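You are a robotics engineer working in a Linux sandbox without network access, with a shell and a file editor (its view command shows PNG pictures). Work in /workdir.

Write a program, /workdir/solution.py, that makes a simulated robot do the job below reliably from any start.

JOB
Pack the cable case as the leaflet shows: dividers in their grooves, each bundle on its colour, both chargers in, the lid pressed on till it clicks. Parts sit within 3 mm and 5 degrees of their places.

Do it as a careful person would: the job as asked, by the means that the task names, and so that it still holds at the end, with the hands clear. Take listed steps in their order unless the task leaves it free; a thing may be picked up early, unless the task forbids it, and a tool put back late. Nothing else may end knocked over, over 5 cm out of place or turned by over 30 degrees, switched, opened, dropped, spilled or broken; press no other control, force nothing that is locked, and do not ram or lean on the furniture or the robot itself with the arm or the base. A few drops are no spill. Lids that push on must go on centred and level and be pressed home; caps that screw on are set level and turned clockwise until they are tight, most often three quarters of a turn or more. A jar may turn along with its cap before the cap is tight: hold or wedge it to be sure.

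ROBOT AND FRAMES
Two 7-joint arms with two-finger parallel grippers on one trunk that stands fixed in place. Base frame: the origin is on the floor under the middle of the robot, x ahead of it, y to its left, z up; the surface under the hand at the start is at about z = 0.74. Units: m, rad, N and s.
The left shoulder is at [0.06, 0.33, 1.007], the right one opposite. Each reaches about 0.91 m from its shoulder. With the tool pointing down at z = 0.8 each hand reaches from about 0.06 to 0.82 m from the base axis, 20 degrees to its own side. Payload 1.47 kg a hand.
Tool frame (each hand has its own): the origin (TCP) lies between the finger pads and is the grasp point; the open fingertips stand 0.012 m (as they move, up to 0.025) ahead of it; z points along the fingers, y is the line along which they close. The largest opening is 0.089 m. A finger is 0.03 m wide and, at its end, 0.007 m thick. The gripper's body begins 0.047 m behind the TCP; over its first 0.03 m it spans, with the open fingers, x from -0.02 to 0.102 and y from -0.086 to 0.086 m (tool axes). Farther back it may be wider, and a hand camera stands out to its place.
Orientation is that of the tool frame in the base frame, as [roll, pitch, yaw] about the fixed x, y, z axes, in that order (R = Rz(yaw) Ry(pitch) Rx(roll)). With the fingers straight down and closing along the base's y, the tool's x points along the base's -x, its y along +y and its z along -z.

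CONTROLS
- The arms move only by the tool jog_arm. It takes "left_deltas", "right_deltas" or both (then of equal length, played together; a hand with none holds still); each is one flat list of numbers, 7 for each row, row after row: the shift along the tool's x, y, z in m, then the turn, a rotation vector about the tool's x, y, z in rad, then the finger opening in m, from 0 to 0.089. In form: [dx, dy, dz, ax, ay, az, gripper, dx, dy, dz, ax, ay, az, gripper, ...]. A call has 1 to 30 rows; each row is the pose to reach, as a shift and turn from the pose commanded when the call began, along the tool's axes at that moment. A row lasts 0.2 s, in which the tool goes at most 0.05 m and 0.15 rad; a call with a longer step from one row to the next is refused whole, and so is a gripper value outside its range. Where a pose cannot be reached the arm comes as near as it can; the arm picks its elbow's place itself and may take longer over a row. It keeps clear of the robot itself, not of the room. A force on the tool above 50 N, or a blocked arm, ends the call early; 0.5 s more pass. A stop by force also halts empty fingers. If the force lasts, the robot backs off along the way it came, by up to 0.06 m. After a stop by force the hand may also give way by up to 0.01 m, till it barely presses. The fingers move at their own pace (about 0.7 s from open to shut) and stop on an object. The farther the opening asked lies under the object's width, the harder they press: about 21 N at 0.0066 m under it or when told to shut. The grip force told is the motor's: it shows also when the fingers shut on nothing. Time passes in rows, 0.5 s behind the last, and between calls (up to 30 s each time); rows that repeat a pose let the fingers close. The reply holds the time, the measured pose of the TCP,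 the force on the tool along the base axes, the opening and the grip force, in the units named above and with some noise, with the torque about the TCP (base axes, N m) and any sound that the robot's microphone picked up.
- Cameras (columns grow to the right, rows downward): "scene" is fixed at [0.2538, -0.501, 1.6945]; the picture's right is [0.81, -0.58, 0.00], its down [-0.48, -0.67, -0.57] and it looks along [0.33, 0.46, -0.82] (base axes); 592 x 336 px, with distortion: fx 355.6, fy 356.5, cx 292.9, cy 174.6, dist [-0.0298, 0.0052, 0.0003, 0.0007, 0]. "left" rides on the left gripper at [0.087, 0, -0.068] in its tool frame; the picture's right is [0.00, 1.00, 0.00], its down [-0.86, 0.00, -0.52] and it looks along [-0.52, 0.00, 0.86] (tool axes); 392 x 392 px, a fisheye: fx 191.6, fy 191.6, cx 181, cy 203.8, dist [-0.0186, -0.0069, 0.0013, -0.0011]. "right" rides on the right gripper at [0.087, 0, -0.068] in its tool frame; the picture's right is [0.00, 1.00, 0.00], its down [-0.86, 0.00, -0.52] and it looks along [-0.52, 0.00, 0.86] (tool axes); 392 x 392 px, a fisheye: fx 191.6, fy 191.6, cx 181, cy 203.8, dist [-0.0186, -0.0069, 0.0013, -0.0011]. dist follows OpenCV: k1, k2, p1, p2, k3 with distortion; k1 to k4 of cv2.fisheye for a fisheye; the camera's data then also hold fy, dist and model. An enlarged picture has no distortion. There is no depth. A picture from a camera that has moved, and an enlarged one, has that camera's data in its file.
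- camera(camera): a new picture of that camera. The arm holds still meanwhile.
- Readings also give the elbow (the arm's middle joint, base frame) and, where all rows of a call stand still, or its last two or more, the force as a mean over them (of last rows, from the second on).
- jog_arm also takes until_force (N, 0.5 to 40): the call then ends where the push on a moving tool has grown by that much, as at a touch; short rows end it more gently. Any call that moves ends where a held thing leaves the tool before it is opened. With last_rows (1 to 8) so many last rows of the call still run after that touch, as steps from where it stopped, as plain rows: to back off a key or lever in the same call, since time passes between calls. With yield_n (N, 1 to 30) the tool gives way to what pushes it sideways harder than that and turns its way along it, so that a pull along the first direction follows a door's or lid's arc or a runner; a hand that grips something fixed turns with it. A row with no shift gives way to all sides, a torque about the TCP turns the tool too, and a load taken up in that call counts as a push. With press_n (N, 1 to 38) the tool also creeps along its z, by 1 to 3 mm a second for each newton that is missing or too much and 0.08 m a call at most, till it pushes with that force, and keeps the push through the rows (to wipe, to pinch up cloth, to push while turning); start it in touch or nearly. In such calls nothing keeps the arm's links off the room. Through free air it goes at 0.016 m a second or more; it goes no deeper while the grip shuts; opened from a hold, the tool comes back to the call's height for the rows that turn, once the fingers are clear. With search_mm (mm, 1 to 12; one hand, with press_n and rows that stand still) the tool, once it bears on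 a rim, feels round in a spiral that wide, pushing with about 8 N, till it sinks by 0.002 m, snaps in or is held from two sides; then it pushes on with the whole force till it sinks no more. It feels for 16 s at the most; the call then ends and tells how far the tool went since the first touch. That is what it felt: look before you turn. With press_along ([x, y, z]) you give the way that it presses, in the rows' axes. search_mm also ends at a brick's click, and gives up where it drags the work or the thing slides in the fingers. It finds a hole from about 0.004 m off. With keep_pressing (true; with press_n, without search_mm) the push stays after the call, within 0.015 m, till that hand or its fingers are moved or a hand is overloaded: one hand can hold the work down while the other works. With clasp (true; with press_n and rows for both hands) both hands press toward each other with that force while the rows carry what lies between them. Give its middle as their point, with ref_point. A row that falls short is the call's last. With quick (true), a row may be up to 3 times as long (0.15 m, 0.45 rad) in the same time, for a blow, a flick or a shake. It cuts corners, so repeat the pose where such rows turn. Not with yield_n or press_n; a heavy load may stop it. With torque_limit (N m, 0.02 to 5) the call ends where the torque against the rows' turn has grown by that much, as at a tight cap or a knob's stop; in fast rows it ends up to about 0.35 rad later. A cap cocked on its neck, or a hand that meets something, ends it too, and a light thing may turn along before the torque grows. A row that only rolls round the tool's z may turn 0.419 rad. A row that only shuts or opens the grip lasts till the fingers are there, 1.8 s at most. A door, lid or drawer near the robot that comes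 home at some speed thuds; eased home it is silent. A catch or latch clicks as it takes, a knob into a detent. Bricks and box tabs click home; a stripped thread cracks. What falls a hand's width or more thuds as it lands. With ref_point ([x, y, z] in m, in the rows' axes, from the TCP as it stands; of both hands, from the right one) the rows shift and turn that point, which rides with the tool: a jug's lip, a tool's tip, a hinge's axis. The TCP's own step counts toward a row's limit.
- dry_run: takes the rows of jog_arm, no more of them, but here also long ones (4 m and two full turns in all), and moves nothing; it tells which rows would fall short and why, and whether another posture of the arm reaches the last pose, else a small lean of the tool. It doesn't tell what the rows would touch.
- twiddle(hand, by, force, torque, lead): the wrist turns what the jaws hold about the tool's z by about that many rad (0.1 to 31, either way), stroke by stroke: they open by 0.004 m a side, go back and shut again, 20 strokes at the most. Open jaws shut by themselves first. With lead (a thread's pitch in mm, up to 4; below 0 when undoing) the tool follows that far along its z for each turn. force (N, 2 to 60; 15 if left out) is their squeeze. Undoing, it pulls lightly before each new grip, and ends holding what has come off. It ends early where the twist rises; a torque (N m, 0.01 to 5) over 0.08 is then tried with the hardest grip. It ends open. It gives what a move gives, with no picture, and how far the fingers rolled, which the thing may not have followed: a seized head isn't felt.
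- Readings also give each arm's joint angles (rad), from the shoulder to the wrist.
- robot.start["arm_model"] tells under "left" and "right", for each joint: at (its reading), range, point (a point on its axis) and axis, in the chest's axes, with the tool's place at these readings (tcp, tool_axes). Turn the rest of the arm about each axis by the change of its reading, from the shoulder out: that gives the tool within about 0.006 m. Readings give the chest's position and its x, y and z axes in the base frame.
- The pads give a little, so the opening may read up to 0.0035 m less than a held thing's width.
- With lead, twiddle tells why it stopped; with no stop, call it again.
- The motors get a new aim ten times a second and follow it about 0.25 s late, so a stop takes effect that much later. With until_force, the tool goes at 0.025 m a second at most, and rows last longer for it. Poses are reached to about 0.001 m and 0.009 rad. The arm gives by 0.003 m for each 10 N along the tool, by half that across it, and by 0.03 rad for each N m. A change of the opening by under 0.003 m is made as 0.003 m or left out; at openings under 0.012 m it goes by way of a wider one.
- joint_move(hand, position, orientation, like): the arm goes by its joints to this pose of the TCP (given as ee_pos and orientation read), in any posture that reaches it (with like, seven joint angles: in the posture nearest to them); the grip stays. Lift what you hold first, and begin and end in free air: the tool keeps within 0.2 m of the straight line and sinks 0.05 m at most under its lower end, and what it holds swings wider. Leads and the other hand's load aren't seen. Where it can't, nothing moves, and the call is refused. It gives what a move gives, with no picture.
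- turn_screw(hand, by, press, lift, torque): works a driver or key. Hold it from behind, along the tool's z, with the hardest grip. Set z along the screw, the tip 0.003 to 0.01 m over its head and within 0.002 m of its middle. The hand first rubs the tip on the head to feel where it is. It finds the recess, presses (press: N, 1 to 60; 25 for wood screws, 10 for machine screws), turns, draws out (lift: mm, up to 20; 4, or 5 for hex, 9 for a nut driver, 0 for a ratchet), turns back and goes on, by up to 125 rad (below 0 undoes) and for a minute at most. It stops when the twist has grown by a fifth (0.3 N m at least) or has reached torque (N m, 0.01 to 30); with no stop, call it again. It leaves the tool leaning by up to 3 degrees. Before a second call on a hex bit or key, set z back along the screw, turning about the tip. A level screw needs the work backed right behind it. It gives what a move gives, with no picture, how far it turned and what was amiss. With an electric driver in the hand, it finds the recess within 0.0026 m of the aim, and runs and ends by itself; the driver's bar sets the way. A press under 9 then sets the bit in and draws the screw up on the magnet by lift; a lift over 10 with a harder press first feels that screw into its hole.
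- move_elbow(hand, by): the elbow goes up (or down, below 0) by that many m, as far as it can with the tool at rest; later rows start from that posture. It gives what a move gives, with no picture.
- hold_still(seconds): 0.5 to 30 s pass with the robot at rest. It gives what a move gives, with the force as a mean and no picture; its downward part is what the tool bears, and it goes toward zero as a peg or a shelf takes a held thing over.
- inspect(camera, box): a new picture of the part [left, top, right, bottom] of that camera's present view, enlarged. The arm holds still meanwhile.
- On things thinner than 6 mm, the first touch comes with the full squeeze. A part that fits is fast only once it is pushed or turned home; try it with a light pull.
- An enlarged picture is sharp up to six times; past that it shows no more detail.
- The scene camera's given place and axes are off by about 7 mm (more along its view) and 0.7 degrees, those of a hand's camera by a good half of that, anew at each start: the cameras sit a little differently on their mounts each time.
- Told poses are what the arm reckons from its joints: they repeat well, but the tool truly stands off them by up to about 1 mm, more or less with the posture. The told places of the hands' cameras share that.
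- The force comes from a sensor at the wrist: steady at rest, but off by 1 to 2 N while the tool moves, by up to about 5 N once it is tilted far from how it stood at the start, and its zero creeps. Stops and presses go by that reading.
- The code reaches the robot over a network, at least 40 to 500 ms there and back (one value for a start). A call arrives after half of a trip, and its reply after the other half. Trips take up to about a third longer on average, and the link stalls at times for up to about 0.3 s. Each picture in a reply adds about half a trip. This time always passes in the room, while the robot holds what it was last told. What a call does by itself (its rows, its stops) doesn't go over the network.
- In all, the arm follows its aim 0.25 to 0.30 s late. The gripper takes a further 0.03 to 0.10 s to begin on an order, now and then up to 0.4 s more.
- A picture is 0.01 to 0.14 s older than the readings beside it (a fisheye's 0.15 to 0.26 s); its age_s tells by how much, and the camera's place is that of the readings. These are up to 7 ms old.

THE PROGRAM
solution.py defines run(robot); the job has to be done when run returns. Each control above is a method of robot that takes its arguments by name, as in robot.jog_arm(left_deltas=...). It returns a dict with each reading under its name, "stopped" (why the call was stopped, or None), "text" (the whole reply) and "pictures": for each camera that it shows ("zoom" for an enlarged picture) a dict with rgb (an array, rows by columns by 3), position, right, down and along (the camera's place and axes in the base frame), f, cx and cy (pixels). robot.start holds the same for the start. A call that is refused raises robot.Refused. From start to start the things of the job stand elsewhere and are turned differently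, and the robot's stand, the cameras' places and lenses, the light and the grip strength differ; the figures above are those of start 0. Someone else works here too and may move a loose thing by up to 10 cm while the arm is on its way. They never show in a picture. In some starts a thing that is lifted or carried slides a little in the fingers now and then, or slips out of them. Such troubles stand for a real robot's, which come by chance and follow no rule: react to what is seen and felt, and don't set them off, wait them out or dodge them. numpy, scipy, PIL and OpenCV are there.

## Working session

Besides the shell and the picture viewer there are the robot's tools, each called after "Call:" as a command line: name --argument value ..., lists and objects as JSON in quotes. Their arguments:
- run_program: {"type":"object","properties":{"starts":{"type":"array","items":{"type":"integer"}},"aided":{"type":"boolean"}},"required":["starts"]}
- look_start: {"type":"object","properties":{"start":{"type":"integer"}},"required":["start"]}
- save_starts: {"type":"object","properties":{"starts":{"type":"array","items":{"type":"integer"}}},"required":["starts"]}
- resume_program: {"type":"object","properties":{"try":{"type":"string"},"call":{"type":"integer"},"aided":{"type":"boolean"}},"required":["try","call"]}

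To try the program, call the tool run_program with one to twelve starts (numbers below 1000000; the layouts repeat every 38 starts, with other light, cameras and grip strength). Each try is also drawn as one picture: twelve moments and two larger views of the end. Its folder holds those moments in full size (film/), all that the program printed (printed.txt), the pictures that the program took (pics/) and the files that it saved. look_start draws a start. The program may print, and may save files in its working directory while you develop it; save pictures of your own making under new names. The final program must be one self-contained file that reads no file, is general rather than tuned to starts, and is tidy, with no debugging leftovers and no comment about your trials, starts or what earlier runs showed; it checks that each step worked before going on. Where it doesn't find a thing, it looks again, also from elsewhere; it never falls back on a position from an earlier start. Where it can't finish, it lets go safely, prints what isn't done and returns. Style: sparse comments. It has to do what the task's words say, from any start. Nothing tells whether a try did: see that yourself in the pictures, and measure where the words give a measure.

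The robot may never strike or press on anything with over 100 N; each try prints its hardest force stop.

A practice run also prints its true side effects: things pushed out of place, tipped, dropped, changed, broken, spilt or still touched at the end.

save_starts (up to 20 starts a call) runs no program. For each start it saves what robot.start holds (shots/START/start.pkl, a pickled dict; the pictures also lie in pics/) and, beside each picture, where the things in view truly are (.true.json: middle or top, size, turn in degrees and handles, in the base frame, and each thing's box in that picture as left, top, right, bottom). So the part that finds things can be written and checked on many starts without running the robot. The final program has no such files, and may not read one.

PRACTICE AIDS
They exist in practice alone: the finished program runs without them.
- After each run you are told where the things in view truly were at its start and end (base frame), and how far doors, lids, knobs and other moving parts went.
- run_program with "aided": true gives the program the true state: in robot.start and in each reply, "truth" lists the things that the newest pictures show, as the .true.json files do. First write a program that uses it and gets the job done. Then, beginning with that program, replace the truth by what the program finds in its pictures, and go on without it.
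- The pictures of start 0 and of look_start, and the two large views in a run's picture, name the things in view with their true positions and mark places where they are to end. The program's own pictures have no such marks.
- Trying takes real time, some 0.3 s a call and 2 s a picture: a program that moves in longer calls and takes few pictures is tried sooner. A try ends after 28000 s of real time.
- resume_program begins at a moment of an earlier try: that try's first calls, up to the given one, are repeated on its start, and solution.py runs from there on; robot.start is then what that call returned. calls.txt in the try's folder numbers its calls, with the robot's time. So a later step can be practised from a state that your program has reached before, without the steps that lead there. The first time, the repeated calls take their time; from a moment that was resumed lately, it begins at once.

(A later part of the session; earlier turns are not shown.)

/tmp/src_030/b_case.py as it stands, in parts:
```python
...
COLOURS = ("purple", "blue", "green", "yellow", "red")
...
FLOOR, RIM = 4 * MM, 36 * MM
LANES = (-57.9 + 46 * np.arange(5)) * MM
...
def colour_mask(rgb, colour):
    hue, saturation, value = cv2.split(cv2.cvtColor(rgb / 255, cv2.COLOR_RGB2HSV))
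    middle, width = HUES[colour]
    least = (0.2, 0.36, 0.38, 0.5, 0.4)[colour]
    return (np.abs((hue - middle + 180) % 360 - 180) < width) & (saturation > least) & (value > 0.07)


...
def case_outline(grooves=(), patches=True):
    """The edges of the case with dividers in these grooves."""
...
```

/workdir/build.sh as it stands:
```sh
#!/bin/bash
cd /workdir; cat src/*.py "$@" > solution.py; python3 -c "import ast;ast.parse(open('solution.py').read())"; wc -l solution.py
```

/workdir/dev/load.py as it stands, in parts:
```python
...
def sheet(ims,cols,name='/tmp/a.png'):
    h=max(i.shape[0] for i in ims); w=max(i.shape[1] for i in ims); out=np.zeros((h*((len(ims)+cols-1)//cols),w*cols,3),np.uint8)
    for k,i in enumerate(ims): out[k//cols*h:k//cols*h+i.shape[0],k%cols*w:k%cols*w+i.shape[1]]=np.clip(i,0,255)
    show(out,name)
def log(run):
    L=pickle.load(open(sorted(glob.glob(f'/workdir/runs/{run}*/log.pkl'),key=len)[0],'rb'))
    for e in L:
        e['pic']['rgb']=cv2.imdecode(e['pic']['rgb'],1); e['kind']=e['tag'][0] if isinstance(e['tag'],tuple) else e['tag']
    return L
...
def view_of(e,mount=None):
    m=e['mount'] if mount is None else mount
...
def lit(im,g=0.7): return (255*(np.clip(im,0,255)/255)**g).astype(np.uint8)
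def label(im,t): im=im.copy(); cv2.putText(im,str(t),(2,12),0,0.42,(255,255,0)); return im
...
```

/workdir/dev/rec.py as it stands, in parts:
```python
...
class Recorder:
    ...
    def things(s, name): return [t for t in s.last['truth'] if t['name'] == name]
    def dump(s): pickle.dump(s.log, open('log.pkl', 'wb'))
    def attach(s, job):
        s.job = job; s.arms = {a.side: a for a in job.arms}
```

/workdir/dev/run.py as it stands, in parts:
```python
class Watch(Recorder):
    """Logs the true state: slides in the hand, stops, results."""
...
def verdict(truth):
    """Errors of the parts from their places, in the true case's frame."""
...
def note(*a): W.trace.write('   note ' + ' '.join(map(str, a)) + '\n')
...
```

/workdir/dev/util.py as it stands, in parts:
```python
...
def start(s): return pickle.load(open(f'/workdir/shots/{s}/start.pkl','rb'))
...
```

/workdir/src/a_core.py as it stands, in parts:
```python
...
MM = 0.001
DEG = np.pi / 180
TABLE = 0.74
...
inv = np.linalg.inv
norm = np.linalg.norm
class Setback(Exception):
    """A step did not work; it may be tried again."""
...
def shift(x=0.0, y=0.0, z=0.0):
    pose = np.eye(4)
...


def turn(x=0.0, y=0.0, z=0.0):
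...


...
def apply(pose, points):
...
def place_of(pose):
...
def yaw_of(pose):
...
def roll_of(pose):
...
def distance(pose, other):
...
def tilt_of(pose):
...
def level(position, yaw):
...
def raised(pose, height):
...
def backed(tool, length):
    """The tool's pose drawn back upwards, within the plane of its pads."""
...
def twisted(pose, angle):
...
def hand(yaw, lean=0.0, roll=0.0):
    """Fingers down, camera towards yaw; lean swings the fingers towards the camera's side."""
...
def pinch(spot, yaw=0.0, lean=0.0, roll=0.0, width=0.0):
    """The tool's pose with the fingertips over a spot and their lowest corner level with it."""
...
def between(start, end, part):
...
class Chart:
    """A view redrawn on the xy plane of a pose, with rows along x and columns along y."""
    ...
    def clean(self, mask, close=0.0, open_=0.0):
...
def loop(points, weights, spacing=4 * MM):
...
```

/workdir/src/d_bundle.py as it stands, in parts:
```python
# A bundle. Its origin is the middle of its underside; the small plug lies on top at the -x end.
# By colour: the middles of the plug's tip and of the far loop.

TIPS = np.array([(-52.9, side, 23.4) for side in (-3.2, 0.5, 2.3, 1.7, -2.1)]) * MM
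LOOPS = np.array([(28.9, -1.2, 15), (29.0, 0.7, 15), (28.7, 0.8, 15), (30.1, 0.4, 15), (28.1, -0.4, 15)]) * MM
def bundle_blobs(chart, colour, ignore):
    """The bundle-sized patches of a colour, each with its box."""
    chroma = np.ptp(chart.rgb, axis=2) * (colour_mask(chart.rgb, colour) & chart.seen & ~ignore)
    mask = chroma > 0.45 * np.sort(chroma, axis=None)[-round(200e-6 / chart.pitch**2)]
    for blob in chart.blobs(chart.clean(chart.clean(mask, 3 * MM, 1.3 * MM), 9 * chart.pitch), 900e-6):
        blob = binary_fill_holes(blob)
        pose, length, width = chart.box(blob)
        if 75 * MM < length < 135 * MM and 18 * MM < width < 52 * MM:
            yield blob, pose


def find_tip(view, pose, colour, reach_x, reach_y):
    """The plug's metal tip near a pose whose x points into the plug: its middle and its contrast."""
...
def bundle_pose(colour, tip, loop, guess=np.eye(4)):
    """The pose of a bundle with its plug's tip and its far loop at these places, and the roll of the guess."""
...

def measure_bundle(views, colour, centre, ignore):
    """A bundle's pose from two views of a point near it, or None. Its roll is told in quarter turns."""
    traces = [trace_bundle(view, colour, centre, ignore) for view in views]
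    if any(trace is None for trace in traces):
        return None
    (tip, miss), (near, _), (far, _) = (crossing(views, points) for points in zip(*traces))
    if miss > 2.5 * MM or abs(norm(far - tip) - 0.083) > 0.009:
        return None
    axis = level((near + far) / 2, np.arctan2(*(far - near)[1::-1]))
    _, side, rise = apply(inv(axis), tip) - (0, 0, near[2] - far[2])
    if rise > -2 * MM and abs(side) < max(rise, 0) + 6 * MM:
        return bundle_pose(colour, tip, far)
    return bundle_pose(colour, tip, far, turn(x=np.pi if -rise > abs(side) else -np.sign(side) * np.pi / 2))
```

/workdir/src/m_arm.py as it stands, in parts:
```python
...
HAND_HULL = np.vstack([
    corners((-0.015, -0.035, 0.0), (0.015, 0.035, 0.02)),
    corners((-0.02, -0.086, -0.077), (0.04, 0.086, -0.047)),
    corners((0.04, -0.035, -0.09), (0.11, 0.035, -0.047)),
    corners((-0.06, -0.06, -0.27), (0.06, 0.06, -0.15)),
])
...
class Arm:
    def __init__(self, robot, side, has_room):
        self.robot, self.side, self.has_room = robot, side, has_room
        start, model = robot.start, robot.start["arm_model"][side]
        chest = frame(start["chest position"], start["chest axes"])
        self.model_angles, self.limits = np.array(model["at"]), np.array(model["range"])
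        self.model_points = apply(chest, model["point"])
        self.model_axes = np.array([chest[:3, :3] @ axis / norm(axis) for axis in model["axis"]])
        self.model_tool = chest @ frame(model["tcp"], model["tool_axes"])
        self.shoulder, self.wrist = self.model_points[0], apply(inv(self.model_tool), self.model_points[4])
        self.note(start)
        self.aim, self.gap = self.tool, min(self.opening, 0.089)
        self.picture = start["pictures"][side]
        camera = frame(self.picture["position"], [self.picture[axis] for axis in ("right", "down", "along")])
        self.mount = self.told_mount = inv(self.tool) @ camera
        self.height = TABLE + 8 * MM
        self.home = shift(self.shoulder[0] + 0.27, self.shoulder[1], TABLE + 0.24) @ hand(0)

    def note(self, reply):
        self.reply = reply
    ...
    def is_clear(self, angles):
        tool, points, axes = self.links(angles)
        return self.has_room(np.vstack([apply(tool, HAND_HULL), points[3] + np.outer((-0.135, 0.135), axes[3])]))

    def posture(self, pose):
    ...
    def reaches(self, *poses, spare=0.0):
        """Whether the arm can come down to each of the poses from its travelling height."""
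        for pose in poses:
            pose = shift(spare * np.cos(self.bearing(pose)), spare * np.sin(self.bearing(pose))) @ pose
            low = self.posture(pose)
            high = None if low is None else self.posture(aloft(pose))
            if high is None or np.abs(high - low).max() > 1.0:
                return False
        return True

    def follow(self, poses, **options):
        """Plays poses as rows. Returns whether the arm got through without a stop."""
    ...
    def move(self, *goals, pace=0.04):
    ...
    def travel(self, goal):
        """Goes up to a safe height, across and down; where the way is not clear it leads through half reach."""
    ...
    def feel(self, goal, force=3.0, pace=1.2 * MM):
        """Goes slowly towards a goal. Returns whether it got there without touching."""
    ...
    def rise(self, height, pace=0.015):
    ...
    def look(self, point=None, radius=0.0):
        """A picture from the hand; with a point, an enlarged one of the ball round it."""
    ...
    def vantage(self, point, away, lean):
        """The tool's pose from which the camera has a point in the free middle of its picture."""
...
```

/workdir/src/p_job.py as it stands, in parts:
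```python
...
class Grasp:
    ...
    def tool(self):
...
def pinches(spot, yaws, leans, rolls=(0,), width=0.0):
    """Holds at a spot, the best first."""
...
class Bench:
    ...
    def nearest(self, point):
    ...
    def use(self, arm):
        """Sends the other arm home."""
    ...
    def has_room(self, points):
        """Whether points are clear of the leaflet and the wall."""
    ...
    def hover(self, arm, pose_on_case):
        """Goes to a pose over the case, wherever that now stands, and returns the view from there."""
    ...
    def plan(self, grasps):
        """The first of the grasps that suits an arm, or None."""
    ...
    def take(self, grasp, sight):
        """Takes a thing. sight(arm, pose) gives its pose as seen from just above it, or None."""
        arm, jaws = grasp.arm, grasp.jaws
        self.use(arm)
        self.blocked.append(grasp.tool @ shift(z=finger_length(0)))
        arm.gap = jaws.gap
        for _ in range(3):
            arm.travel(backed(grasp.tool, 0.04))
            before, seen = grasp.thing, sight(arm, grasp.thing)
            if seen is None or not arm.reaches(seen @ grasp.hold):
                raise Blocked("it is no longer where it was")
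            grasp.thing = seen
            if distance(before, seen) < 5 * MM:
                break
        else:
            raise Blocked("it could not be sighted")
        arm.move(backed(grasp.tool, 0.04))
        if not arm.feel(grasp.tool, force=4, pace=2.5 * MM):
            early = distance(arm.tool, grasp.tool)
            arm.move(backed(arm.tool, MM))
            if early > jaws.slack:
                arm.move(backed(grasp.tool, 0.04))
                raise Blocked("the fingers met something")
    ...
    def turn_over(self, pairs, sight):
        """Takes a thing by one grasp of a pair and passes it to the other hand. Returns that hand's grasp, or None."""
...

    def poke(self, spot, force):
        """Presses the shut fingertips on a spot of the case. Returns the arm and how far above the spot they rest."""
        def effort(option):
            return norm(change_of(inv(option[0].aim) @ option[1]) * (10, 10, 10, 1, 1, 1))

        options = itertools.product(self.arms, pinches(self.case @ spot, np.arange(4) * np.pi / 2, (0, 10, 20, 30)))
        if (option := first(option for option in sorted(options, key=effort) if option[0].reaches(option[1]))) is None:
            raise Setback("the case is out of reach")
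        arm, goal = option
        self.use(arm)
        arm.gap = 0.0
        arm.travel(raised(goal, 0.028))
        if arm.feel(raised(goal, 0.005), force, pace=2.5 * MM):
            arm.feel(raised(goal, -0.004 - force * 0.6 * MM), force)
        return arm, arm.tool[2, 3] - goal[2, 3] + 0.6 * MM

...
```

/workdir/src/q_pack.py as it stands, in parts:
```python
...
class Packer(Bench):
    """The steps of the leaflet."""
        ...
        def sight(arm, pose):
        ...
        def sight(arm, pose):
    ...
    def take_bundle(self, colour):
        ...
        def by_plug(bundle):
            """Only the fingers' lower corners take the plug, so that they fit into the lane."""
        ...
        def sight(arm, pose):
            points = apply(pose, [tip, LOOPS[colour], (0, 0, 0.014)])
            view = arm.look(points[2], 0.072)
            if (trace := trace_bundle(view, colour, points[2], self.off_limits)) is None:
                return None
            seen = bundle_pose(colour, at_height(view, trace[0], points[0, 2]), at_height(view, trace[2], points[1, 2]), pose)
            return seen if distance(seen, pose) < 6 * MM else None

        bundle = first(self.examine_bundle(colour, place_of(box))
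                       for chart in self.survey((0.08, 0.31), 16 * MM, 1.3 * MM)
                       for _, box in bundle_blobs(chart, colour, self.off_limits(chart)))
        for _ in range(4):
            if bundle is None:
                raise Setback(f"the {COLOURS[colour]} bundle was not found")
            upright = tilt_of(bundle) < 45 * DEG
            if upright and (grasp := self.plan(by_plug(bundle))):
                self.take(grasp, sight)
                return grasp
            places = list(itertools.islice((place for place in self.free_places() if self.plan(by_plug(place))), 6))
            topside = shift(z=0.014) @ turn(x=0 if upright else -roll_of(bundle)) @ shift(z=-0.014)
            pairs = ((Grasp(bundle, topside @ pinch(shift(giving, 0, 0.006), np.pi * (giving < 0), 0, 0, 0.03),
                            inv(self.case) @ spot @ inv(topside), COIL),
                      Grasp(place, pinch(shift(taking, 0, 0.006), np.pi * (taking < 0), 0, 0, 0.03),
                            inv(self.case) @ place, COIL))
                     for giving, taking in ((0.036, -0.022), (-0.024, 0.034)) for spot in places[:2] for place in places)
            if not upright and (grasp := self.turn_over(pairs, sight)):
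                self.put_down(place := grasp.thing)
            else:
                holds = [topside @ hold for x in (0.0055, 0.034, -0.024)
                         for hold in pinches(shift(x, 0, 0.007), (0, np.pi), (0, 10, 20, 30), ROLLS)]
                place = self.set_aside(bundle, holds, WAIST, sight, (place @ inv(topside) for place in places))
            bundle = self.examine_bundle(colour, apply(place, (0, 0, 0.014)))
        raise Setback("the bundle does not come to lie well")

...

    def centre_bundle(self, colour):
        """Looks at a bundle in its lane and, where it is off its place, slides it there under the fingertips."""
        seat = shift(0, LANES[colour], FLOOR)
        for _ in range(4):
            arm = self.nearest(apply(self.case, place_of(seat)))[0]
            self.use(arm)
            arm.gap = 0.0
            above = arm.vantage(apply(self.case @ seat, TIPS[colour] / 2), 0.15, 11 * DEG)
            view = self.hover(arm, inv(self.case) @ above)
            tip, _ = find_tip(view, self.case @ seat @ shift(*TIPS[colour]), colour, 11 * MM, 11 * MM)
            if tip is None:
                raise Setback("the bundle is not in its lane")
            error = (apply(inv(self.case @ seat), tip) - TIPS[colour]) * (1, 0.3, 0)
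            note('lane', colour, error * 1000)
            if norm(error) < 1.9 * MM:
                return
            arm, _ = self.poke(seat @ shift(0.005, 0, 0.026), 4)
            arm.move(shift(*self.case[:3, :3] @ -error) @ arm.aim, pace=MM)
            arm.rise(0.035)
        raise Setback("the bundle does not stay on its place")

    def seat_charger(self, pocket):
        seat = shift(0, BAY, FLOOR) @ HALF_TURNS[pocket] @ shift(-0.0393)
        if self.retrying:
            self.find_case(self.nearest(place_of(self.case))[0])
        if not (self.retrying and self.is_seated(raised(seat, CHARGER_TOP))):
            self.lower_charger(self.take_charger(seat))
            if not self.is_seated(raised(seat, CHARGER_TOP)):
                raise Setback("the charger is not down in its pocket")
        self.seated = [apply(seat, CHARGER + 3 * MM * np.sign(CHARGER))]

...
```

```bash
cd /workdir && cat dev/x2.py dev/x3.py; grep -n "note lane 0" -B3 -A3 runs/031_start3/trace.txt | cut -c1-120; ls runs/031_start3 runs/028_start14; head -3 runs/028_start14/calls.txt
```

```text
def MAIN(job, R):
    job.prepare(); arm = job.arms[1]
    rough = next(job.search(divider_blobs, (0.05, -0.275), 34 * MM, MM))
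    if rough[1, 0] < 0: rough = rough @ turn(z=np.pi)
    hold = pinch(shift(-0.004, 0, 0.013), 0, 15 * DEG); arm.gap = 0.016; P = raised(rough, arm.height + 3 * MM - rough[2, 3])
    def meas(tag, P):
        out = []
        for k in range(2):
            v = arm.look(apply(P, (0.03, 0, DIVIDER_TOP)), 0.06); p = sight_divider(v, P, 10 * MM)
            out.append(None if p is None else (apply(inv(P), apply(p, (DIVIDER_END - 0.02, 0, 0)))[:2] * 1000 - (46.5, 0)).round(1))
        t = min(R.things('case divider'), key=lambda t: norm(t['centre'] - place_of(P)))
        print(tag, *out, 'true', (apply(inv(P), t['centre']) * 1000).round(1)); return p
    for h in (0.08, 0.04, 0.02, 0.0):
        arm.travel(raised(P @ hold, h)); p = meas(h, P)
        if h == 0.04: P = p; print('moved')
    arm.grip(0); meas('shut', P); H = inv(P) @ arm.tool
    arm.rise(0.045); meas('up', arm.tool @ inv(H))
    arm.travel(raised(job.case @ shift(0, 0.1, 0.05) @ H, 0)); meas('case', arm.tool @ inv(H))
    arm.travel(raised(P @ H, 0.045)); meas('back', arm.tool @ inv(H))
def MAIN(job, R):
    for a in job.arms: a.swing(a.home)
    arm = job.arms[1]
    for lean, z, d in ((0, 0.87, (1, 0, 0)), (15, 0.87, (0.7, 0.7, 0)), (0, 0.87, (0, 0, 1))):
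        P = shift(*((0.72, -0.25, z) if lean == 0 and d[2] == 0 else (0.755, -0.25, z) if lean == 0 else (0.62, 0.1, z))) @ hand(0, lean * DEG); arm.swing(P); print('from', arm.angles)
        rows = [np.r_[change_of(inv(P) @ shift(*np.array(d) * 0.004 * k) @ P), 0.05] for k in range(1, 30)]
        print(R.dry_run(right_deltas=np.ravel(rows).tolist())['text'][:400])
        r = R.jog_arm(right_deltas=np.ravel(rows).tolist()); arm.note(r); arm.aim = arm.tool
        print(arm.angles, place_of(arm.tool) * 1000, r['stopped'], [k for k in r if not k.startswith(('left', 'right'))], r['text'].split('chest axes')[1][60:400])
        arm.swing(arm.home)
451-380 t570.8 ['travel', 'move', 'play'] left [-221.8  386.6  232.1] F[0.2, 0.0, 0.2] el0.33,-0.0 op0.03 g0.1  
452-381 t572.6 ['hover', 'travel', 'swing'] right [-92.3 -90.6 117.2] F[-0.5, 0.5, 0.3] el-0.32,0.0 op0.0 g19.8  
453-382 t573.8 ['travel', 'move', 'play'] right [-92.8 -90.4  75.8] F[-0.3, 0.3, 0.5] el-0.30,0.0 op0.0 g19.8  
454:   note lane 0 [-0.02  0.91  0.  ]
455-384 t575.3 ['travel', 'move', 'play'] right [-91.7 -90.9 117.4] F[-0.4, 0.8, 0.4] el-0.32,0.0 op0.0 g20.1  
456-385 t577.4 ['inspect', 'travel', 'swing'] right [ -22.7 -275.   179.8] F[-0.3, 0.5, 0.2] el-0.33,0.0 op0.0 g20.5  
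457-386 t579.2 ['travel', 'move', 'play'] right [ -21.9 -276.   179.7] F[-0.4, 0.5, 0.2] el-0.33,0.0 op0.0 g20.1  
runs/028_start14:
calls.txt
film
film.png
log.pkl
pics
printed.txt
solution.py
trace.txt

runs/031_start3:
calls.txt
film
film.png
log.pkl
pics
printed.txt
solution.py
trace.txt
1 3.8 s joint_move
2 7.4 s joint_move
3 10.2 s joint_move
```

```bash
cd /workdir && cat > dev/resume.py <<'E'
def resumed(robot, run, call, k):
    """Job state for a resumed try."""
    import os
    base = pickle.load(open(f'/workdir/shots/{k}/start.pkl', 'rb')); L = [e for e in pickle.load(open(f'/workdir/runs/{run}/log.pkl', 'rb')) if e['n'] <= call + 1]
    global W
    W = R = Watch(robot); R.trace = open('trace.txt', 'w'); now = robot.start; R.start = base
    job = Packer(R); R.attach(job); R.n = call
    now = robot.hold_still(seconds=0.5)
    for a in job.arms:
        e = [e for e in L if e['side'] == a.side][-1]; a.mount, a.height = e['mount'], e['height']
        a.note(now); a.aim = a.tool; a.gap = 0.0 if a.squeeze > 5 else a.opening
    job.case = L[-1]['case']; job.origin = [e for e in L if 'calibrate' not in e['stack']][0]['case']
    return job, R
def run(robot):
    job, R = resumed(robot, *RESUME)
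    try: MAIN(job, R)
    except Setback as e: print('GAVE UP', e)
    finally:
        R.dump(); R.trace.close(); print(verdict(R.r.camera(camera='scene')['truth']))
E
cat > dev/x4.py <<'E'
RESUME = ('031_start3', 382, 3)
def MAIN(job, R):
    job.outline = case_outline(range(4), patches=False)
    arm = job.arms[1]
    def state(c):
        R.camera(camera='right'); p = apply(job.case, (0, LANES[c], 0.017)); t = min(R.things('cable bundle'), key=lambda t: norm(p - t['centre']))
        return f"{(apply(inv(job.case), t['centre']) * 1000 - (0, LANES[c] * 1000, 17)).round(0)} y{t['yaw']} t{t['tilt']}"
    for c in (2, 0, 1, 3, 4):
        for x, gap in ((0.032, 0.015), (-0.022, 0.014)):
            spot = job.case @ shift(0, LANES[c], FLOOR) @ shift(x - 0.015 * np.cos(0.35), 0, 0.024)
            goal = pinch(spot @ shift(2 * 0.015 * np.cos(0.35)), 0, 20 * DEG); arm.gap = gap
            arm.travel(raised(goal, 0.025)); s0 = state(c)
            arm.feel(raised(goal, -0.012), 8); z = (arm.tool[2, 3] - goal[2, 3]) * 1000 + 24; s1 = state(c)
            arm.move(raised(goal, 0.025), pace=0.008)
            print(COLOURS[c], x, s0, '| z', z.round(1), s1, '|', state(c))
E
./build.sh dev/rec.py dev/run.py dev/resume.py dev/x4.py; ls shots | tr '\n' ' '
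```

```text
1822 solution.py
0 1 10 11 12 13 14 15 16 17 18 19 2 20 21 22 23 24 25 26 27 28 29 3 30 31 32 33 34 35 36 37 4 5 6 7 8 9 
```

Call:
resume_program --try "031_start3" --call 382 --aided true

```text
start 3: the program ran to its end; ended at 703 s after 92 calls; force stops 0; side effects: none; picture: runs/032_start3/film.png
truly, at the start (base frame, m): case divider middle [0.51, -0.34, 0.766], turned -90.0 degrees; case divider middle [0.546, -0.34, 0.766], turned -90.0 degrees; case divider middle [0.582, -0.34, 0.766], turned -90.0 degrees; case divider middle [0.618, -0.34, 0.766], turned -90.0 degrees; cable bundle middle [0.716, 0.221, 0.761], turned 3.0 degrees; cable bundle middle [0.705, 0.29, 0.761], turned -2.0 degrees; cable bundle middle [0.601, 0.319, 0.757], turned 73.0 degrees; cable bundle middle [0.523, 0.162, 0.761], turned 151.0 degrees; cable bundle middle [0.684, 0.152, 0.761], turned -4.0 degrees; travel charger middle [0.668, -0.272, 0.759], turned -103.0 degrees; travel charger middle [0.688, -0.403, 0.759], turned -94.0 degrees; case lid middle [0.718, -0.06, 0.762], turned -90.0 degrees; cable case middle [0.544, -0.06, 0.766], turned -90.0 degrees; green work board middle [0.628, -0.06, 0.75], turned -90.0 degrees
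truly, at the end (base frame, m): case divider middle [0.55, -0.002, 0.767], turned 179.0 degrees; case divider middle [0.551, 0.044, 0.767], turned 179.0 degrees; case divider middle [0.55, -0.048, 0.767], turned 179.0 degrees; case divider middle [0.549, -0.094, 0.767], turned 179.0 degrees; cable bundle middle [0.55, 0.067, 0.765], turned 2.0 degrees; cable bundle middle [0.55, 0.017, 0.765], turned 2.0 degrees; cable bundle middle [0.548, -0.021, 0.765], turned -2.0 degrees; cable bundle middle [0.549, -0.072, 0.765], turned 0.0 degrees; cable bundle middle [0.546, -0.119, 0.765], turned -4.0 degrees; travel charger middle [0.668, -0.272, 0.759], turned -103.0 degrees; travel charger middle [0.688, -0.403, 0.759], turned -94.0 degrees; case lid middle [0.718, -0.06, 0.762], turned -90.0 degrees; cable case middle [0.549, -0.059, 0.766], turned -91.0 degrees; green work board middle [0.628, -0.06, 0.75], turned -90.0 degrees; cable case leaflet middle [0.914, 0.185, 0.873], turned -90.0 degrees
green 0.032 [-1. -1. -1.] y0.0 t16 | z 20.8 [-0.  4.  0.] y-2.0 t0 | [-0.  4.  0.] y-2.0 t0
green -0.022 [-0.  4.  0.] y-2.0 t0 | z 21.9 [-0.  4.  0.] y-2.0 t0 | [-1.  4.  0.] y-2.0 t0
purple 0.032 [-1.  0.  0.] y-3.0 t0 | z 19.8 [-2. -2.  0.] y-4.0 t0 | [-2. -3.  0.] y-4.0 t0
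purple -0.022 [-2. -3.  0.] y-4.0 t0 | z 21.6 [-2. -2.  0.] y-3.0 t5 | [-3. -3.  0.] y-4.0 t0
blue 0.032 [-1. -1.  0.] y0.0 t0 | z 23.3 [1. 0. 0.] y0.0 t3 | [ 0. -1.  0.] y0.0 t0
blue -0.022 [ 0. -1.  0.] y0.0 t0 | z 23.5 [ 0. -1.  0.] y0.0 t2 | [ 0. -2.  0.] y0.0 t0
yellow 0.032 [ 0. -1.  0.] y0.0 t0 | z 23.3 [ 0. -1.  0.] y-1.0 t2 | [ 0. -2.  0.] y0.0 t0
yellow -0.022 [ 0. -2.  0.] y0.0 t0 | z 22.0 [ 0. -2.  0.] y1.0 t7 | [ 0. -5.  0.] y2.0 t0
red 0.032 [ 0. -1.  0.] y-2.0 t0 | z 23.1 [0. 0. 0.] y-2.0 t4 | [ 0. -1.  0.] y-2.0 t0
red -0.022 [ 0. -1.  0.] y-2.0 t0 | z 19.0 [0. 0. 0.] y2.0 t13 | [ 0. -1.  0.] y2.0 t13
9: bun(-1,0,0,3,t13)!! bun(0,-4,0,3,t0)!! bun(-2,4,0,-1,t0)!! bun(-2,-2,0,-3,t0)
```

```bash
cd /workdir && cat > /tmp/t22.py <<'E'
exec(open('/workdir/dev/load.py').read())
ims=[]
ign=lambda chart: np.zeros(chart.x.shape,bool)
for e in log('031_start28'):
    if 286<=e['n']<=297:
        v=view_of(e); c=np.array((0.544,0.519,0.756))
        ims.append(label(lit(Chart(v,shift(*c)@turn(z=np.pi),0.08,0.05,0.45*MM).rgb),str(e['n'])+e['stack'][-3]))
        chart = Chart(v, shift(*c), 0.1, 0.1, 0.7 * MM)
        for blob,box in bundle_blobs(chart,1,ign(chart)):
            print(e['n'],chart.box(blob)[1:],[find_tip(v, end @ shift(-0.056, 0, 0.006), 1, 12 * MM, 16 * MM) for end in (box,box@turn(z=np.pi))])
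sheet(ims,5)
E
python3 /tmp/t22.py
```

```text
289 (0.09939999389648438, 0.030099998474121096) [(array([0.6 , 0.51, 0.76]), np.float32(0.9540148)), (array([0.5 , 0.51, 0.76]), np.float32(0.6060581))]
292 (0.10266670227050781, 0.029369670867919924) [(array([0.5 , 0.53, 0.76]), np.float32(0.43185115)), (array([0.59, 0.51, 0.76]), np.float32(1.3331363))]
```

View /tmp/a.png

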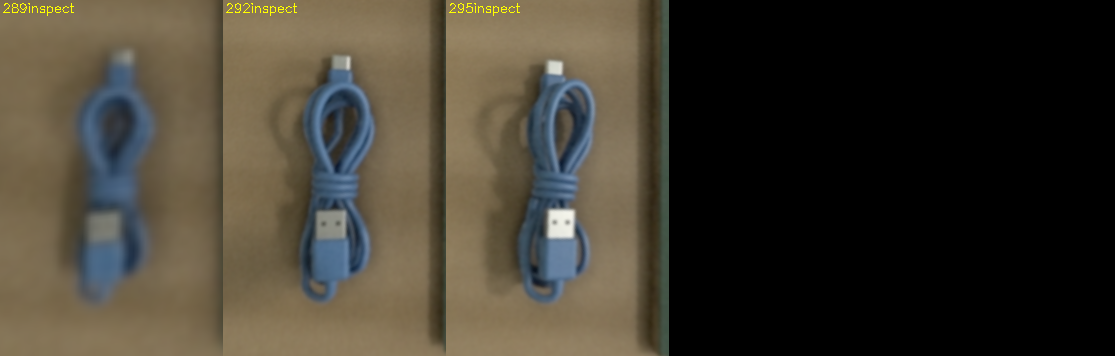

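```bash
cd /workdir && python3 - <<'E'
import re
p='src/d_bundle.py'; s=open(p).read()
s=s.replace('''# By colour: the middles of the plug's tip and of the far loop.
''','''# By colour: the middles of the plug's tip, of the near loop and of the far loop.
''')
s=re.sub(r'LOOPS = .*\n','''NEAR = np.array([(-20, side, 15) for side in (0, 0, 0, 0, 0)]) * MM
FAR = np.array([(29, side, 15) for side in (0, 0, 0, 0, 0)]) * MM
''',s)
s=s.replace("chart.clean(chart.clean(mask, 3 * MM, 1.3 * MM), 9 * chart.pitch)","chart.clean(chart.clean(mask, 3 * MM, 1.3 * MM), 16 * MM)")
s=s.replace('LOOPS','FAR')
s=s.replace('''def measure_bundle(''','''def loop_offset(view, pose, colour):
    """How far to the left of a pose a loop's middle lies."""
    chart = Chart(view, pose, 9 * MM, 21 * MM, 0.25 * MM)
    strength = np.ptp(chart.rgb, axis=2) * colour_mask(chart.rgb, colour)
    mask = chart.clean(strength > 0.5 * np.percentile(strength, 85), 0, MM)
    return np.median(chart.y[0, mask.argmax(1)] + chart.y[0, ::-1][mask[:, ::-1].argmax(1)]) / 2


def sight_bundle(view, pose, colour, reach):
    """The pose near a guess, with its roll, of a bundle that lies right way up, or None."""
    tip, _ = find_tip(view, pose @ shift(*TIPS[colour]), colour, reach, reach)
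    if tip is None:
        return None
    marks = np.array([TIPS[colour], NEAR[colour], FAR[colour]])
    x, side, _ = apply(inv(pose), tip) - marks[0]
    offsets = [side, *(loop_offset(view, pose @ shift(x) @ shift(*mark), colour) for mark in marks[1:])]
    y, yaw, roll = np.linalg.solve(np.c_[np.ones(3), marks[:, 0], -marks[:, 2]], offsets)
    return pose @ level((x, y, 0), yaw) @ turn(x=roll) if abs(yaw) < 0.2 and abs(roll) < 0.8 else None


def measure_bundle(''')
open(p,'w').write(s)
E
cat > /tmp/t28.py <<'E'
exec(open('/workdir/dev/load.py').read())
D=pickle.load(open('/tmp/bundles.pkl','rb'))
for col in range(5):
  o={}
  for d in D:
        if d['col']!=col or d['aside'] or d['t']['tilt']>2: continue
        v=view_of(d['e']); P=level(np.array(d['t']['centre'])-(0,0,0.013),np.radians(d['t']['yaw']))
        if d['kind']!='hand': tip,_=find_tip(v,P@shift(*TIPS[col]),col,0.01,0.01)
        else: tip=apply(d['e']['tool'],(-0.0105,0,0.0165))
        if tip is None: continue
        t=apply(inv(P),tip); n,f=(loop_offset(v,P@shift(x,0,0.015),col) for x in (-0.02,0.029))
        o.setdefault(d['kind'],[]).append((t[0],t[1],f,n-(t[1]+(f-t[1])*32.9/81.9)))
  for k in o: a=np.array(o[k])*1000; print(COLOURS[col],k,len(a),'tip x,y, far y, near dev',np.median(a,0),a.std(0))
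E
python3 /tmp/t28.py
```

```text
purple hand 16 tip x,y, far y, near dev [-53.46  -2.88  -1.75   0.4 ] [0.74 0.44 1.04 0.37]
purple lane 8 tip x,y, far y, near dev [-52.51  -2.82   0.06   0.66] [0.39 0.34 0.74 0.32]
purple sight 2 tip x,y, far y, near dev [-53.09  -3.63  -1.28   0.18] [0.54 0.02 0.28 0.02]
blue hand 13 tip x,y, far y, near dev [-53.78   0.56   0.    -1.55] [0.44 0.57 0.7  0.2 ]
blue lane 8 tip x,y, far y, near dev [-52.8    0.05   0.44  -0.29] [0.51 0.59 0.75 0.48]
blue sight 2 tip x,y, far y, near dev [-52.92   0.08   0.31  -1.24] [0.33 0.12 0.31 0.12]
green hand 12 tip x,y, far y, near dev [-53.54   2.55   1.38  -1.62] [0.64 0.68 0.67 0.27]
green lane 8 tip x,y, far y, near dev [-51.96   2.21   1.5   -1.08] [0.35 0.66 0.81 0.22]
green sight 1 tip x,y, far y, near dev [-52.4    2.16   0.5   -1.74] [0. 0. 0. 0.]
yellow hand 16 tip x,y, far y, near dev [-53.63   1.92   0.88  -1.68] [0.53 0.58 0.75 0.24]
yellow lane 9 tip x,y, far y, near dev [-52.56   1.71   0.75  -1.6 ] [0.56 0.63 0.46 0.31]
yellow sight 10 tip x,y, far y, near dev [-53.12   1.03  -0.47  -1.57] [0.5  0.52 0.88 0.13]
red hand 20 tip x,y, far y, near dev [-53.99  -1.51  -0.25   0.66] [0.67 0.47 0.87 0.2 ]
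red lane 10 tip x,y, far y, near dev [-52.83  -2.1   -0.37   1.19] [0.46 0.61 0.63 0.35]
red sight 8 tip x,y, far y, near dev [-52.89  -2.06  -0.44   1.23] [0.51 0.39 0.5  0.05]
```

```bash
cd /workdir && python3 - <<'E'
import re
p='src/d_bundle.py'; s=open(p).read()
s=s.replace("(-3.2, 0.5, 2.3, 1.7, -2.1)","(-3.1, 0.3, 2.3, 1.6, -1.9)").replace("(-20, side, 15) for side in (0, 0, 0, 0, 0)","(-20, side, 15) for side in (-2.0, -1.1, 0.2, -0.5, -0.2)").replace("(29, side, 15) for side in (0, 0, 0, 0, 0)","(29, side, 15) for side in (-1.1, 0.2, 1.2, 0.4, -0.3)")
s=s.replace('''or None. Its roll is told in quarter turns."""''','''or None. A large roll is told in quarter turns."""''')
s=s.replace('''        return bundle_pose(colour, tip, far)
''','''        pose = bundle_pose(colour, tip, far)
        sights = [sight_bundle(view, pose, colour, 4 * MM) for view in views]
        return pose if any(seen is None for seen in sights) else between(*sights, 0.5)
''')
open(p,'w').write(s)

p='src/m_arm.py'; s=open(p).read()
s=s.replace('''            if high is None or np.abs(high - low).max() > 1.0:
                return False
''','''            if high is None or max(np.abs(high - low)[[0, 1, 3, 5]].max(), abs((high - low)[[4, 6]].sum())) > 1.0:
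                return False
''')
s=s.replace('''        self.height = TABLE + 8 * MM
        self.home = shift(self.shoulder[0] + 0.27, self.shoulder[1], TABLE + 0.24) @ hand(0)
''','''        self.height = TABLE + 8 * MM
        self.home = shift(self.shoulder[0] + 0.27, self.shoulder[1], TABLE + 0.24) @ hand(0)
        self.other_home = place_of(self.home)[:2] * (1, -1)
''')
s=s.replace('''        return self.has_room(np.vstack([apply(tool, HAND_HULL), points[3] + np.outer((-0.135, 0.135), axes[3])]))
''','''        hull = np.vstack([apply(tool, HAND_HULL), points[3] + np.outer((-0.135, 0.135), axes[3])])
        return self.has_room(hull) and norm(hull[:, :2] - self.other_home, axis=1).min() > 0.11
''')
open(p,'w').write(s)

p='src/p_job.py'; s=open(p).read()
s=s.replace('''            before, seen = grasp.thing, sight(arm, grasp.thing)
''','''            seen = sight(arm, grasp.thing)
''').replace('''            if distance(before, seen) < 5 * MM:
                break
''','''            if distance(arm.aim, backed(grasp.tool, 0.04)) < 5 * MM:
                break
''')
s=s.replace('''    def poke(self, spot, force):
        """Presses the shut fingertips on a spot of the case. Returns the arm and how far above the spot they rest."""''','''    def poke(self, spot, force, gap=0.0):
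        """Presses the fingertips on a spot of the case. Returns the arm and how far above the spot they rest."""''')
s=s.replace('''        options = itertools.product(self.arms, pinches(self.case @ spot, np.arange(4) * np.pi / 2, (0, 10, 20, 30)))
''','''        yaws = np.arange(0, 360, 180 if gap else 90) * DEG
        options = itertools.product(self.arms, pinches(self.case @ spot, yaws, (0, 10, 20, 30)))
''').replace('''        arm.gap = 0.0
        arm.travel(raised(goal, 0.028))''','''        arm.gap = gap
        arm.travel(raised(goal, 0.028))''')
open(p,'w').write(s)

p='src/q_pack.py'; s=open(p).read()
s=s.replace('LOOPS','FAR')
s=s.replace('''            return seen if distance(seen, pose) < 6 * MM else None
''','''            if distance(seen, pose) > 6 * MM:
                return None
            return sight_bundle(view, seen, colour, 4 * MM) if tilt_of(pose) < 45 * DEG else seen
''')
s=s.replace('''            upright = tilt_of(bundle) < 45 * DEG
            if upright and (grasp := self.plan(by_plug(bundle))):''','''            if tilt_of(bundle) < 22 * DEG and (grasp := self.plan(by_plug(bundle))):''')
s=s.replace("turn(x=0 if upright else -roll_of(bundle))","turn(x=-roll_of(bundle))").replace("if not upright and (grasp := self.turn_over(pairs, sight)):","if tilt_of(bundle) > 45 * DEG and (grasp := self.turn_over(pairs, sight)):")
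a=s.index('    def centre_bundle'); b=s.index('    def seat_charger')
s=s[:a]+'''    def centre_bundle(self, colour):
        """Looks at a bundle in its lane and, where it is rolled or off its place, corrects that under the fingertips."""
        seat = shift(0, LANES[colour], FLOOR)
        for _ in range(6):
            middle = apply(self.case @ seat, (-0.008, 0, 0.015))
            self.use(arm := self.nearest(middle)[0])
            arm.gap = 0.0
            self.hover(arm, inv(self.case) @ arm.vantage(middle, 0.15, 11 * DEG))
            if (seen := sight_bundle(arm.look(middle, 0.066), self.case @ seat, colour, 11 * MM)) is None:
                raise Setback("the bundle is not in its lane")
            error = inv(self.case @ seat) @ seen
            (x, y, _), yaw = apply(error, (0, 0, 0.015)), yaw_of(error)
            note('lane', colour, np.array([x * 1000, y * 1000, yaw / DEG, roll_of(error) / DEG]).round(1))
            if abs(roll_of(error)) > 8 * DEG:
                arm, _ = self.poke(seat @ shift(x + 0.032, np.clip(y + 0.032 * yaw, -2 * MM, 2 * MM), 0.021), 8, 0.015)
            elif np.hypot(x, y) > 2.2 * MM or abs(yaw) > 4 * DEG:
                arm, _ = self.poke(seat @ shift(x + 0.005, y, 0.026), 4)
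                arm.move(shift(*self.case[:3, :3] @ (-x, -y, 0)) @ twisted(arm.aim, -yaw), pace=MM)
            else:
                return
            arm.rise(0.035)
        raise Setback("the bundle does not stay on its place")

'''+s[b:]
open(p,'w').write(s)
E
cat > dev/x4.py <<'E'
RESUME = ('031_start3', 382, 3)
def MAIN(job, R):
    global note
    job.outline = case_outline(range(4), patches=False)
    arm = job.arms[1]
    def state(c):
        p = apply(job.case, (0, LANES[c], 0.017)); t = min(R.things('cable bundle'), key=lambda t: norm(p - t['centre']))
        return f"{(apply(inv(job.case), t['centre']) * 1000 - (0, LANES[c] * 1000, 17)).round(1)} y{t['yaw'] - yaw_of(job.case) / DEG:.1f} t{t['tilt']}"
    def note(*a): print(*a, 'true', state(a[1]))
    for c in (2, 0, 1, 3, 4):
        try:
            job.centre_bundle(c)
            if c == 2: continue
            a, _ = job.poke(shift(-0.022, LANES[c], FLOOR + 0.021), 8, 0.014)
            if c == 1: a.move(shift(0.004, 0.002) @ a.aim, pace=MM)
            a.rise(0.035); print('disturbed')
            job.centre_bundle(c)
        except Setback as e: print(e)
E
./build.sh dev/rec.py dev/run.py dev/resume.py dev/x4.py
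```

```text
1854 solution.py
```

Call:
resume_program --try "031_start3" --call 382 --aided true

```text
start 3: the program ran to its end; ended at 918 s after 250 calls; force stops 0; side effects: none; picture: runs/033_start3/film.png
truly, at the start (base frame, m): case divider middle [0.51, -0.34, 0.766], turned -90.0 degrees; case divider middle [0.546, -0.34, 0.766], turned -90.0 degrees; case divider middle [0.582, -0.34, 0.766], turned -90.0 degrees; case divider middle [0.618, -0.34, 0.766], turned -90.0 degrees; cable bundle middle [0.716, 0.221, 0.761], turned 3.0 degrees; cable bundle middle [0.705, 0.29, 0.761], turned -2.0 degrees; cable bundle middle [0.601, 0.319, 0.757], turned 73.0 degrees; cable bundle middle [0.523, 0.162, 0.761], turned 151.0 degrees; cable bundle middle [0.684, 0.152, 0.761], turned -4.0 degrees; travel charger middle [0.668, -0.272, 0.759], turned -103.0 degrees; travel charger middle [0.688, -0.403, 0.759], turned -94.0 degrees; case lid middle [0.718, -0.06, 0.762], turned -90.0 degrees; cable case middle [0.544, -0.06, 0.766], turned -90.0 degrees; green work board middle [0.628, -0.06, 0.75], turned -90.0 degrees
truly, at the end (base frame, m): case divider middle [0.55, -0.002, 0.767], turned 179.0 degrees; case divider middle [0.55, 0.044, 0.767], turned 180.0 degrees; case divider middle [0.55, -0.048, 0.767], turned 179.0 degrees; case divider middle [0.549, -0.094, 0.767], turned 179.0 degrees; cable bundle middle [0.552, 0.064, 0.765], turned 2.0 degrees; cable bundle middle [0.55, 0.02, 0.765], turned -1.0 degrees; cable bundle middle [0.548, -0.025, 0.765], turned -3.0 degrees; cable bundle middle [0.55, -0.075, 0.765], turned -2.0 degrees; cable bundle middle [0.549, -0.116, 0.765], turned -2.0 degrees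; travel charger middle [0.668, -0.272, 0.759], turned -103.0 degrees; travel charger middle [0.688, -0.403, 0.759], turned -94.0 degrees; case lid middle [0.718, -0.06, 0.762], turned -90.0 degrees; cable case middle [0.549, -0.059, 0.766], turned -91.0 degrees; green work board middle [0.628, -0.06, 0.75], turned -90.0 degrees; cable case leaflet middle [0.914, 0.185, 0.873], turned -90.0 degrees; orange t-shirt middle [0.537, -0.585, 0.767], its own corners (two of the hem, then the upper outer ends) [[0.528, -0.624, 0.746], [0.546, -0.638, 0.745], [0.628, -0.592, 0.746], [0.458, -0.681, 0.745]], the middle of its top edge [0.488, -0.581, 0.745], 25% lying open
lane 2 [-1.4  1.2 -2.6 40.7] true [-1.5 -1.4 -0.8] y-0.1 t16
lane 2 [-1.3  0.  -2.5 -4.9] true [-1.3 -0.6  0.2] y-3.1 t0
lane 0 [-1.2  1.5 -2.6  9.7] true [-1.2 -0.7  0.2] y-3.0 t0
lane 0 [-1.3  1.7 -2.8 10.8] true [-0.8 -0.7  0.2] y-3.1 t0
lane 0 [-1.3  1.6 -2.3  9. ] true [-0.9 -0.3  0.2] y-2.0 t0
lane 0 [-0.4  1.7 -2.2  9.9] true [-0.6  0.   0.2] y-2.0 t0
lane 0 [-0.3  1.8 -2.  10.3] true [-0.7  0.4  0.2] y-1.9 t0
lane 0 [ 0.   1.6 -1.9  9.7] true [ 0.5 -0.9  0.2] y-1.9 t0
the bundle does not stay on its place
lane 1 [-0.6  1.3 -0.3 12.6] true [-0.8 -0.7  0.2] y0.1 t0
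lane 1 [-0.4  1.  -1.8 25.9] true [ 0.2 -2.   0.2] y-1.0 t0
lane 1 [-0.4  0.6 -2.1 26.1] true [ 0.2 -2.9  0.2] y-1.0 t0
lane 1 [-0.1 -0.1 -2.3 25. ] true [ 0.3 -3.6  0.2] y-1.0 t0
lane 1 [-0.3  0.6 -3.2 35.6] true [ 0.4 -4.   0.2] y-2.0 t0
lane 1 [ 0.1  0.1 -3.2 32.7] true [ 1.3 -3.6  0.2] y-1.9 t0
the bundle does not stay on its place
lane 3 [-0.  -0.3  0.9 -4.6] true [ 0.8 -0.1 -0. ] y0.6 t0
disturbed
lane 3 [ 0.4 -0.3  0.6 -2.8] true [ 0.5 -0.8 -0. ] y-0.3 t0
lane 4 [-0.6  0.7 -0.7 -1.6] true [-0.1  0.7 -0. ] y-1.3 t0
disturbed
lane 4 [ -0.3   1.2   2.3 -19.1] true [-0.1  1.3 -0. ] y1.6 t13
lane 4 [ -0.1   1.6   1.8 -13.4] true [ 0.1  1.6 -0. ] y1.7 t13
lane 4 [  0.5   1.5   2.6 -16. ] true [ 1.1  1.7 -0. ] y2.7 t13
lane 4 [ 1.9 -1.7  2.6  4.5] true [ 2.3 -2.5 -0. ] y2.6 t0
lane 4 [ 1.7 -1.8  2.8  3.3] true [ 1.9 -2.3 -0. ] y2.7 t0
lane 4 [ 1.7 -2.   2.9  0.6] true [ 1.9 -2.4 -0. ] y2.6 t0
the bundle does not stay on its place
9: bun(1,-3,0,3,t0)!! bun(1,-4,0,-1,t0)!!
```

```bash
cd /workdir && cat > /tmp/t29.py <<'E'
exec(open('/workdir/dev/load.py').read())
ims=[];seen={}
for e in log('033_start3'):
    if e['pic'].get('model') is None and 'centre_bundle' in e['stack']:
        v=view_of(e); y=apply(inv(e['case']),v.eye)[1]; c=int(np.abs(LANES-y).argmin())
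        seen[c]=seen.get(c,0)+1
        if seen[c] in (1,2): ims.append(label(lit(Chart(v,e['case']@shift(0,LANES[c],0.019)@turn(z=np.pi),0.066,0.026,0.36*MM).rgb),f"{e['n']}"))
sheet(ims,10)
E
python3 /tmp/t29.py
```

```text
(no output)
```

View /tmp/a.png

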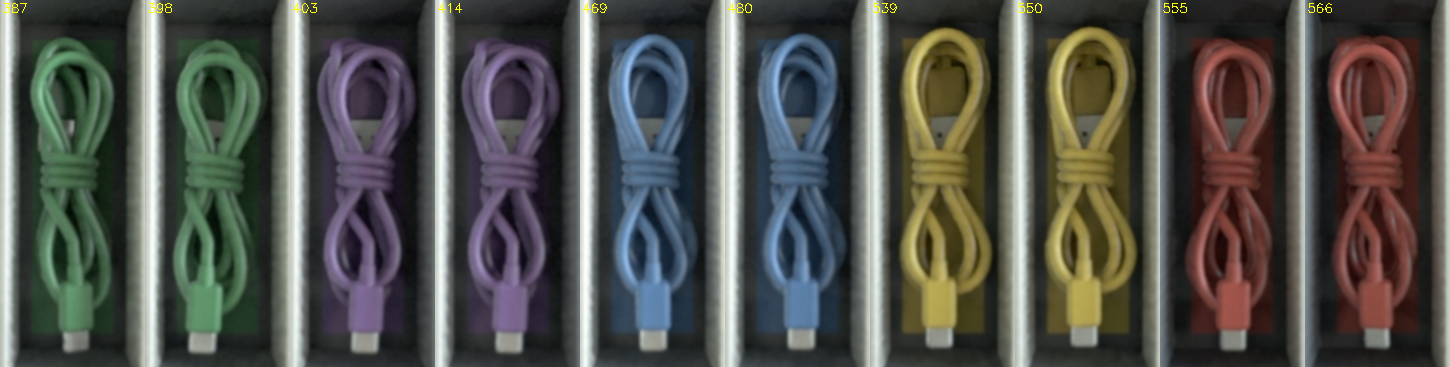

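```bash
cd /workdir && cat > dev/x4.py <<'E'
RESUME = ('031_start3', 382, 3)
def MAIN(job, R):
    job.outline = case_outline(range(4), patches=False)
    arm = job.arms[1]
    def state(c):
        p = apply(job.case, (0, LANES[c], 0.017)); t = min(R.things('cable bundle'), key=lambda t: norm(p - t['centre']))
        return f"{(apply(inv(job.case), t['centre']) * 1000 - (0, LANES[c] * 1000, 17)).round(0)} y{t['yaw'] - yaw_of(job.case) / DEG:.0f} t{t['tilt']}"
    def pair(c):
        arm.gap = 0; middle = apply(job.case, (0.005, LANES[c], 0.02)); R.tag = ('pair', c)
        P = arm.vantage(middle, 0.15, 11 * DEG)
        for side in (-0.035, 0.035, 0):
            arm.travel(shift(y=side) @ P); arm.look(middle, 0.066)
        R.tag = None
        return state(c)
    def drag(c, x, z, gap, move, force):
        a, _ = job.poke(shift(x, LANES[c], FLOOR + z), 3, gap)
        a.follow([a.aim] * 4, press_n=force); a.aim = a.tool; start = a.aim
        a.follow([shift(*np.array(move) * MM * k / 6) @ start for k in (1, 2, 3, 4, 5, 6, 6)], press_n=force); f = a.reply[a.side + '_force']; a.aim = a.tool
        a.rise(0.035); R.camera(camera=a.side); print('  drag', x, gap, move, force, f, state(c))
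    for c in (2, 0, 1, 3, 4):
        print(COLOURS[c], pair(c))
        if c == 2: job.poke(shift(0.032, LANES[c], FLOOR + 0.021), 8, 0.015)[0].rise(0.035); print(pair(c))
        if c == 4: job.poke(shift(-0.022, LANES[c], FLOOR + 0.021), 8, 0.014)[0].rise(0.035); print(pair(c)); continue
        drag(c, 0.005, 0.026, 0, (3, 0, 0), 4)
        drag(c, 0.005, 0.026, 0, (0, 3, 0), 4)
        drag(c, 0.022, 0.022, 0.012, (0, -3, 0), 4)
        print(pair(c))
E
./build.sh dev/rec.py dev/run.py dev/resume.py dev/x4.py
```

```text
1863 solution.py
```

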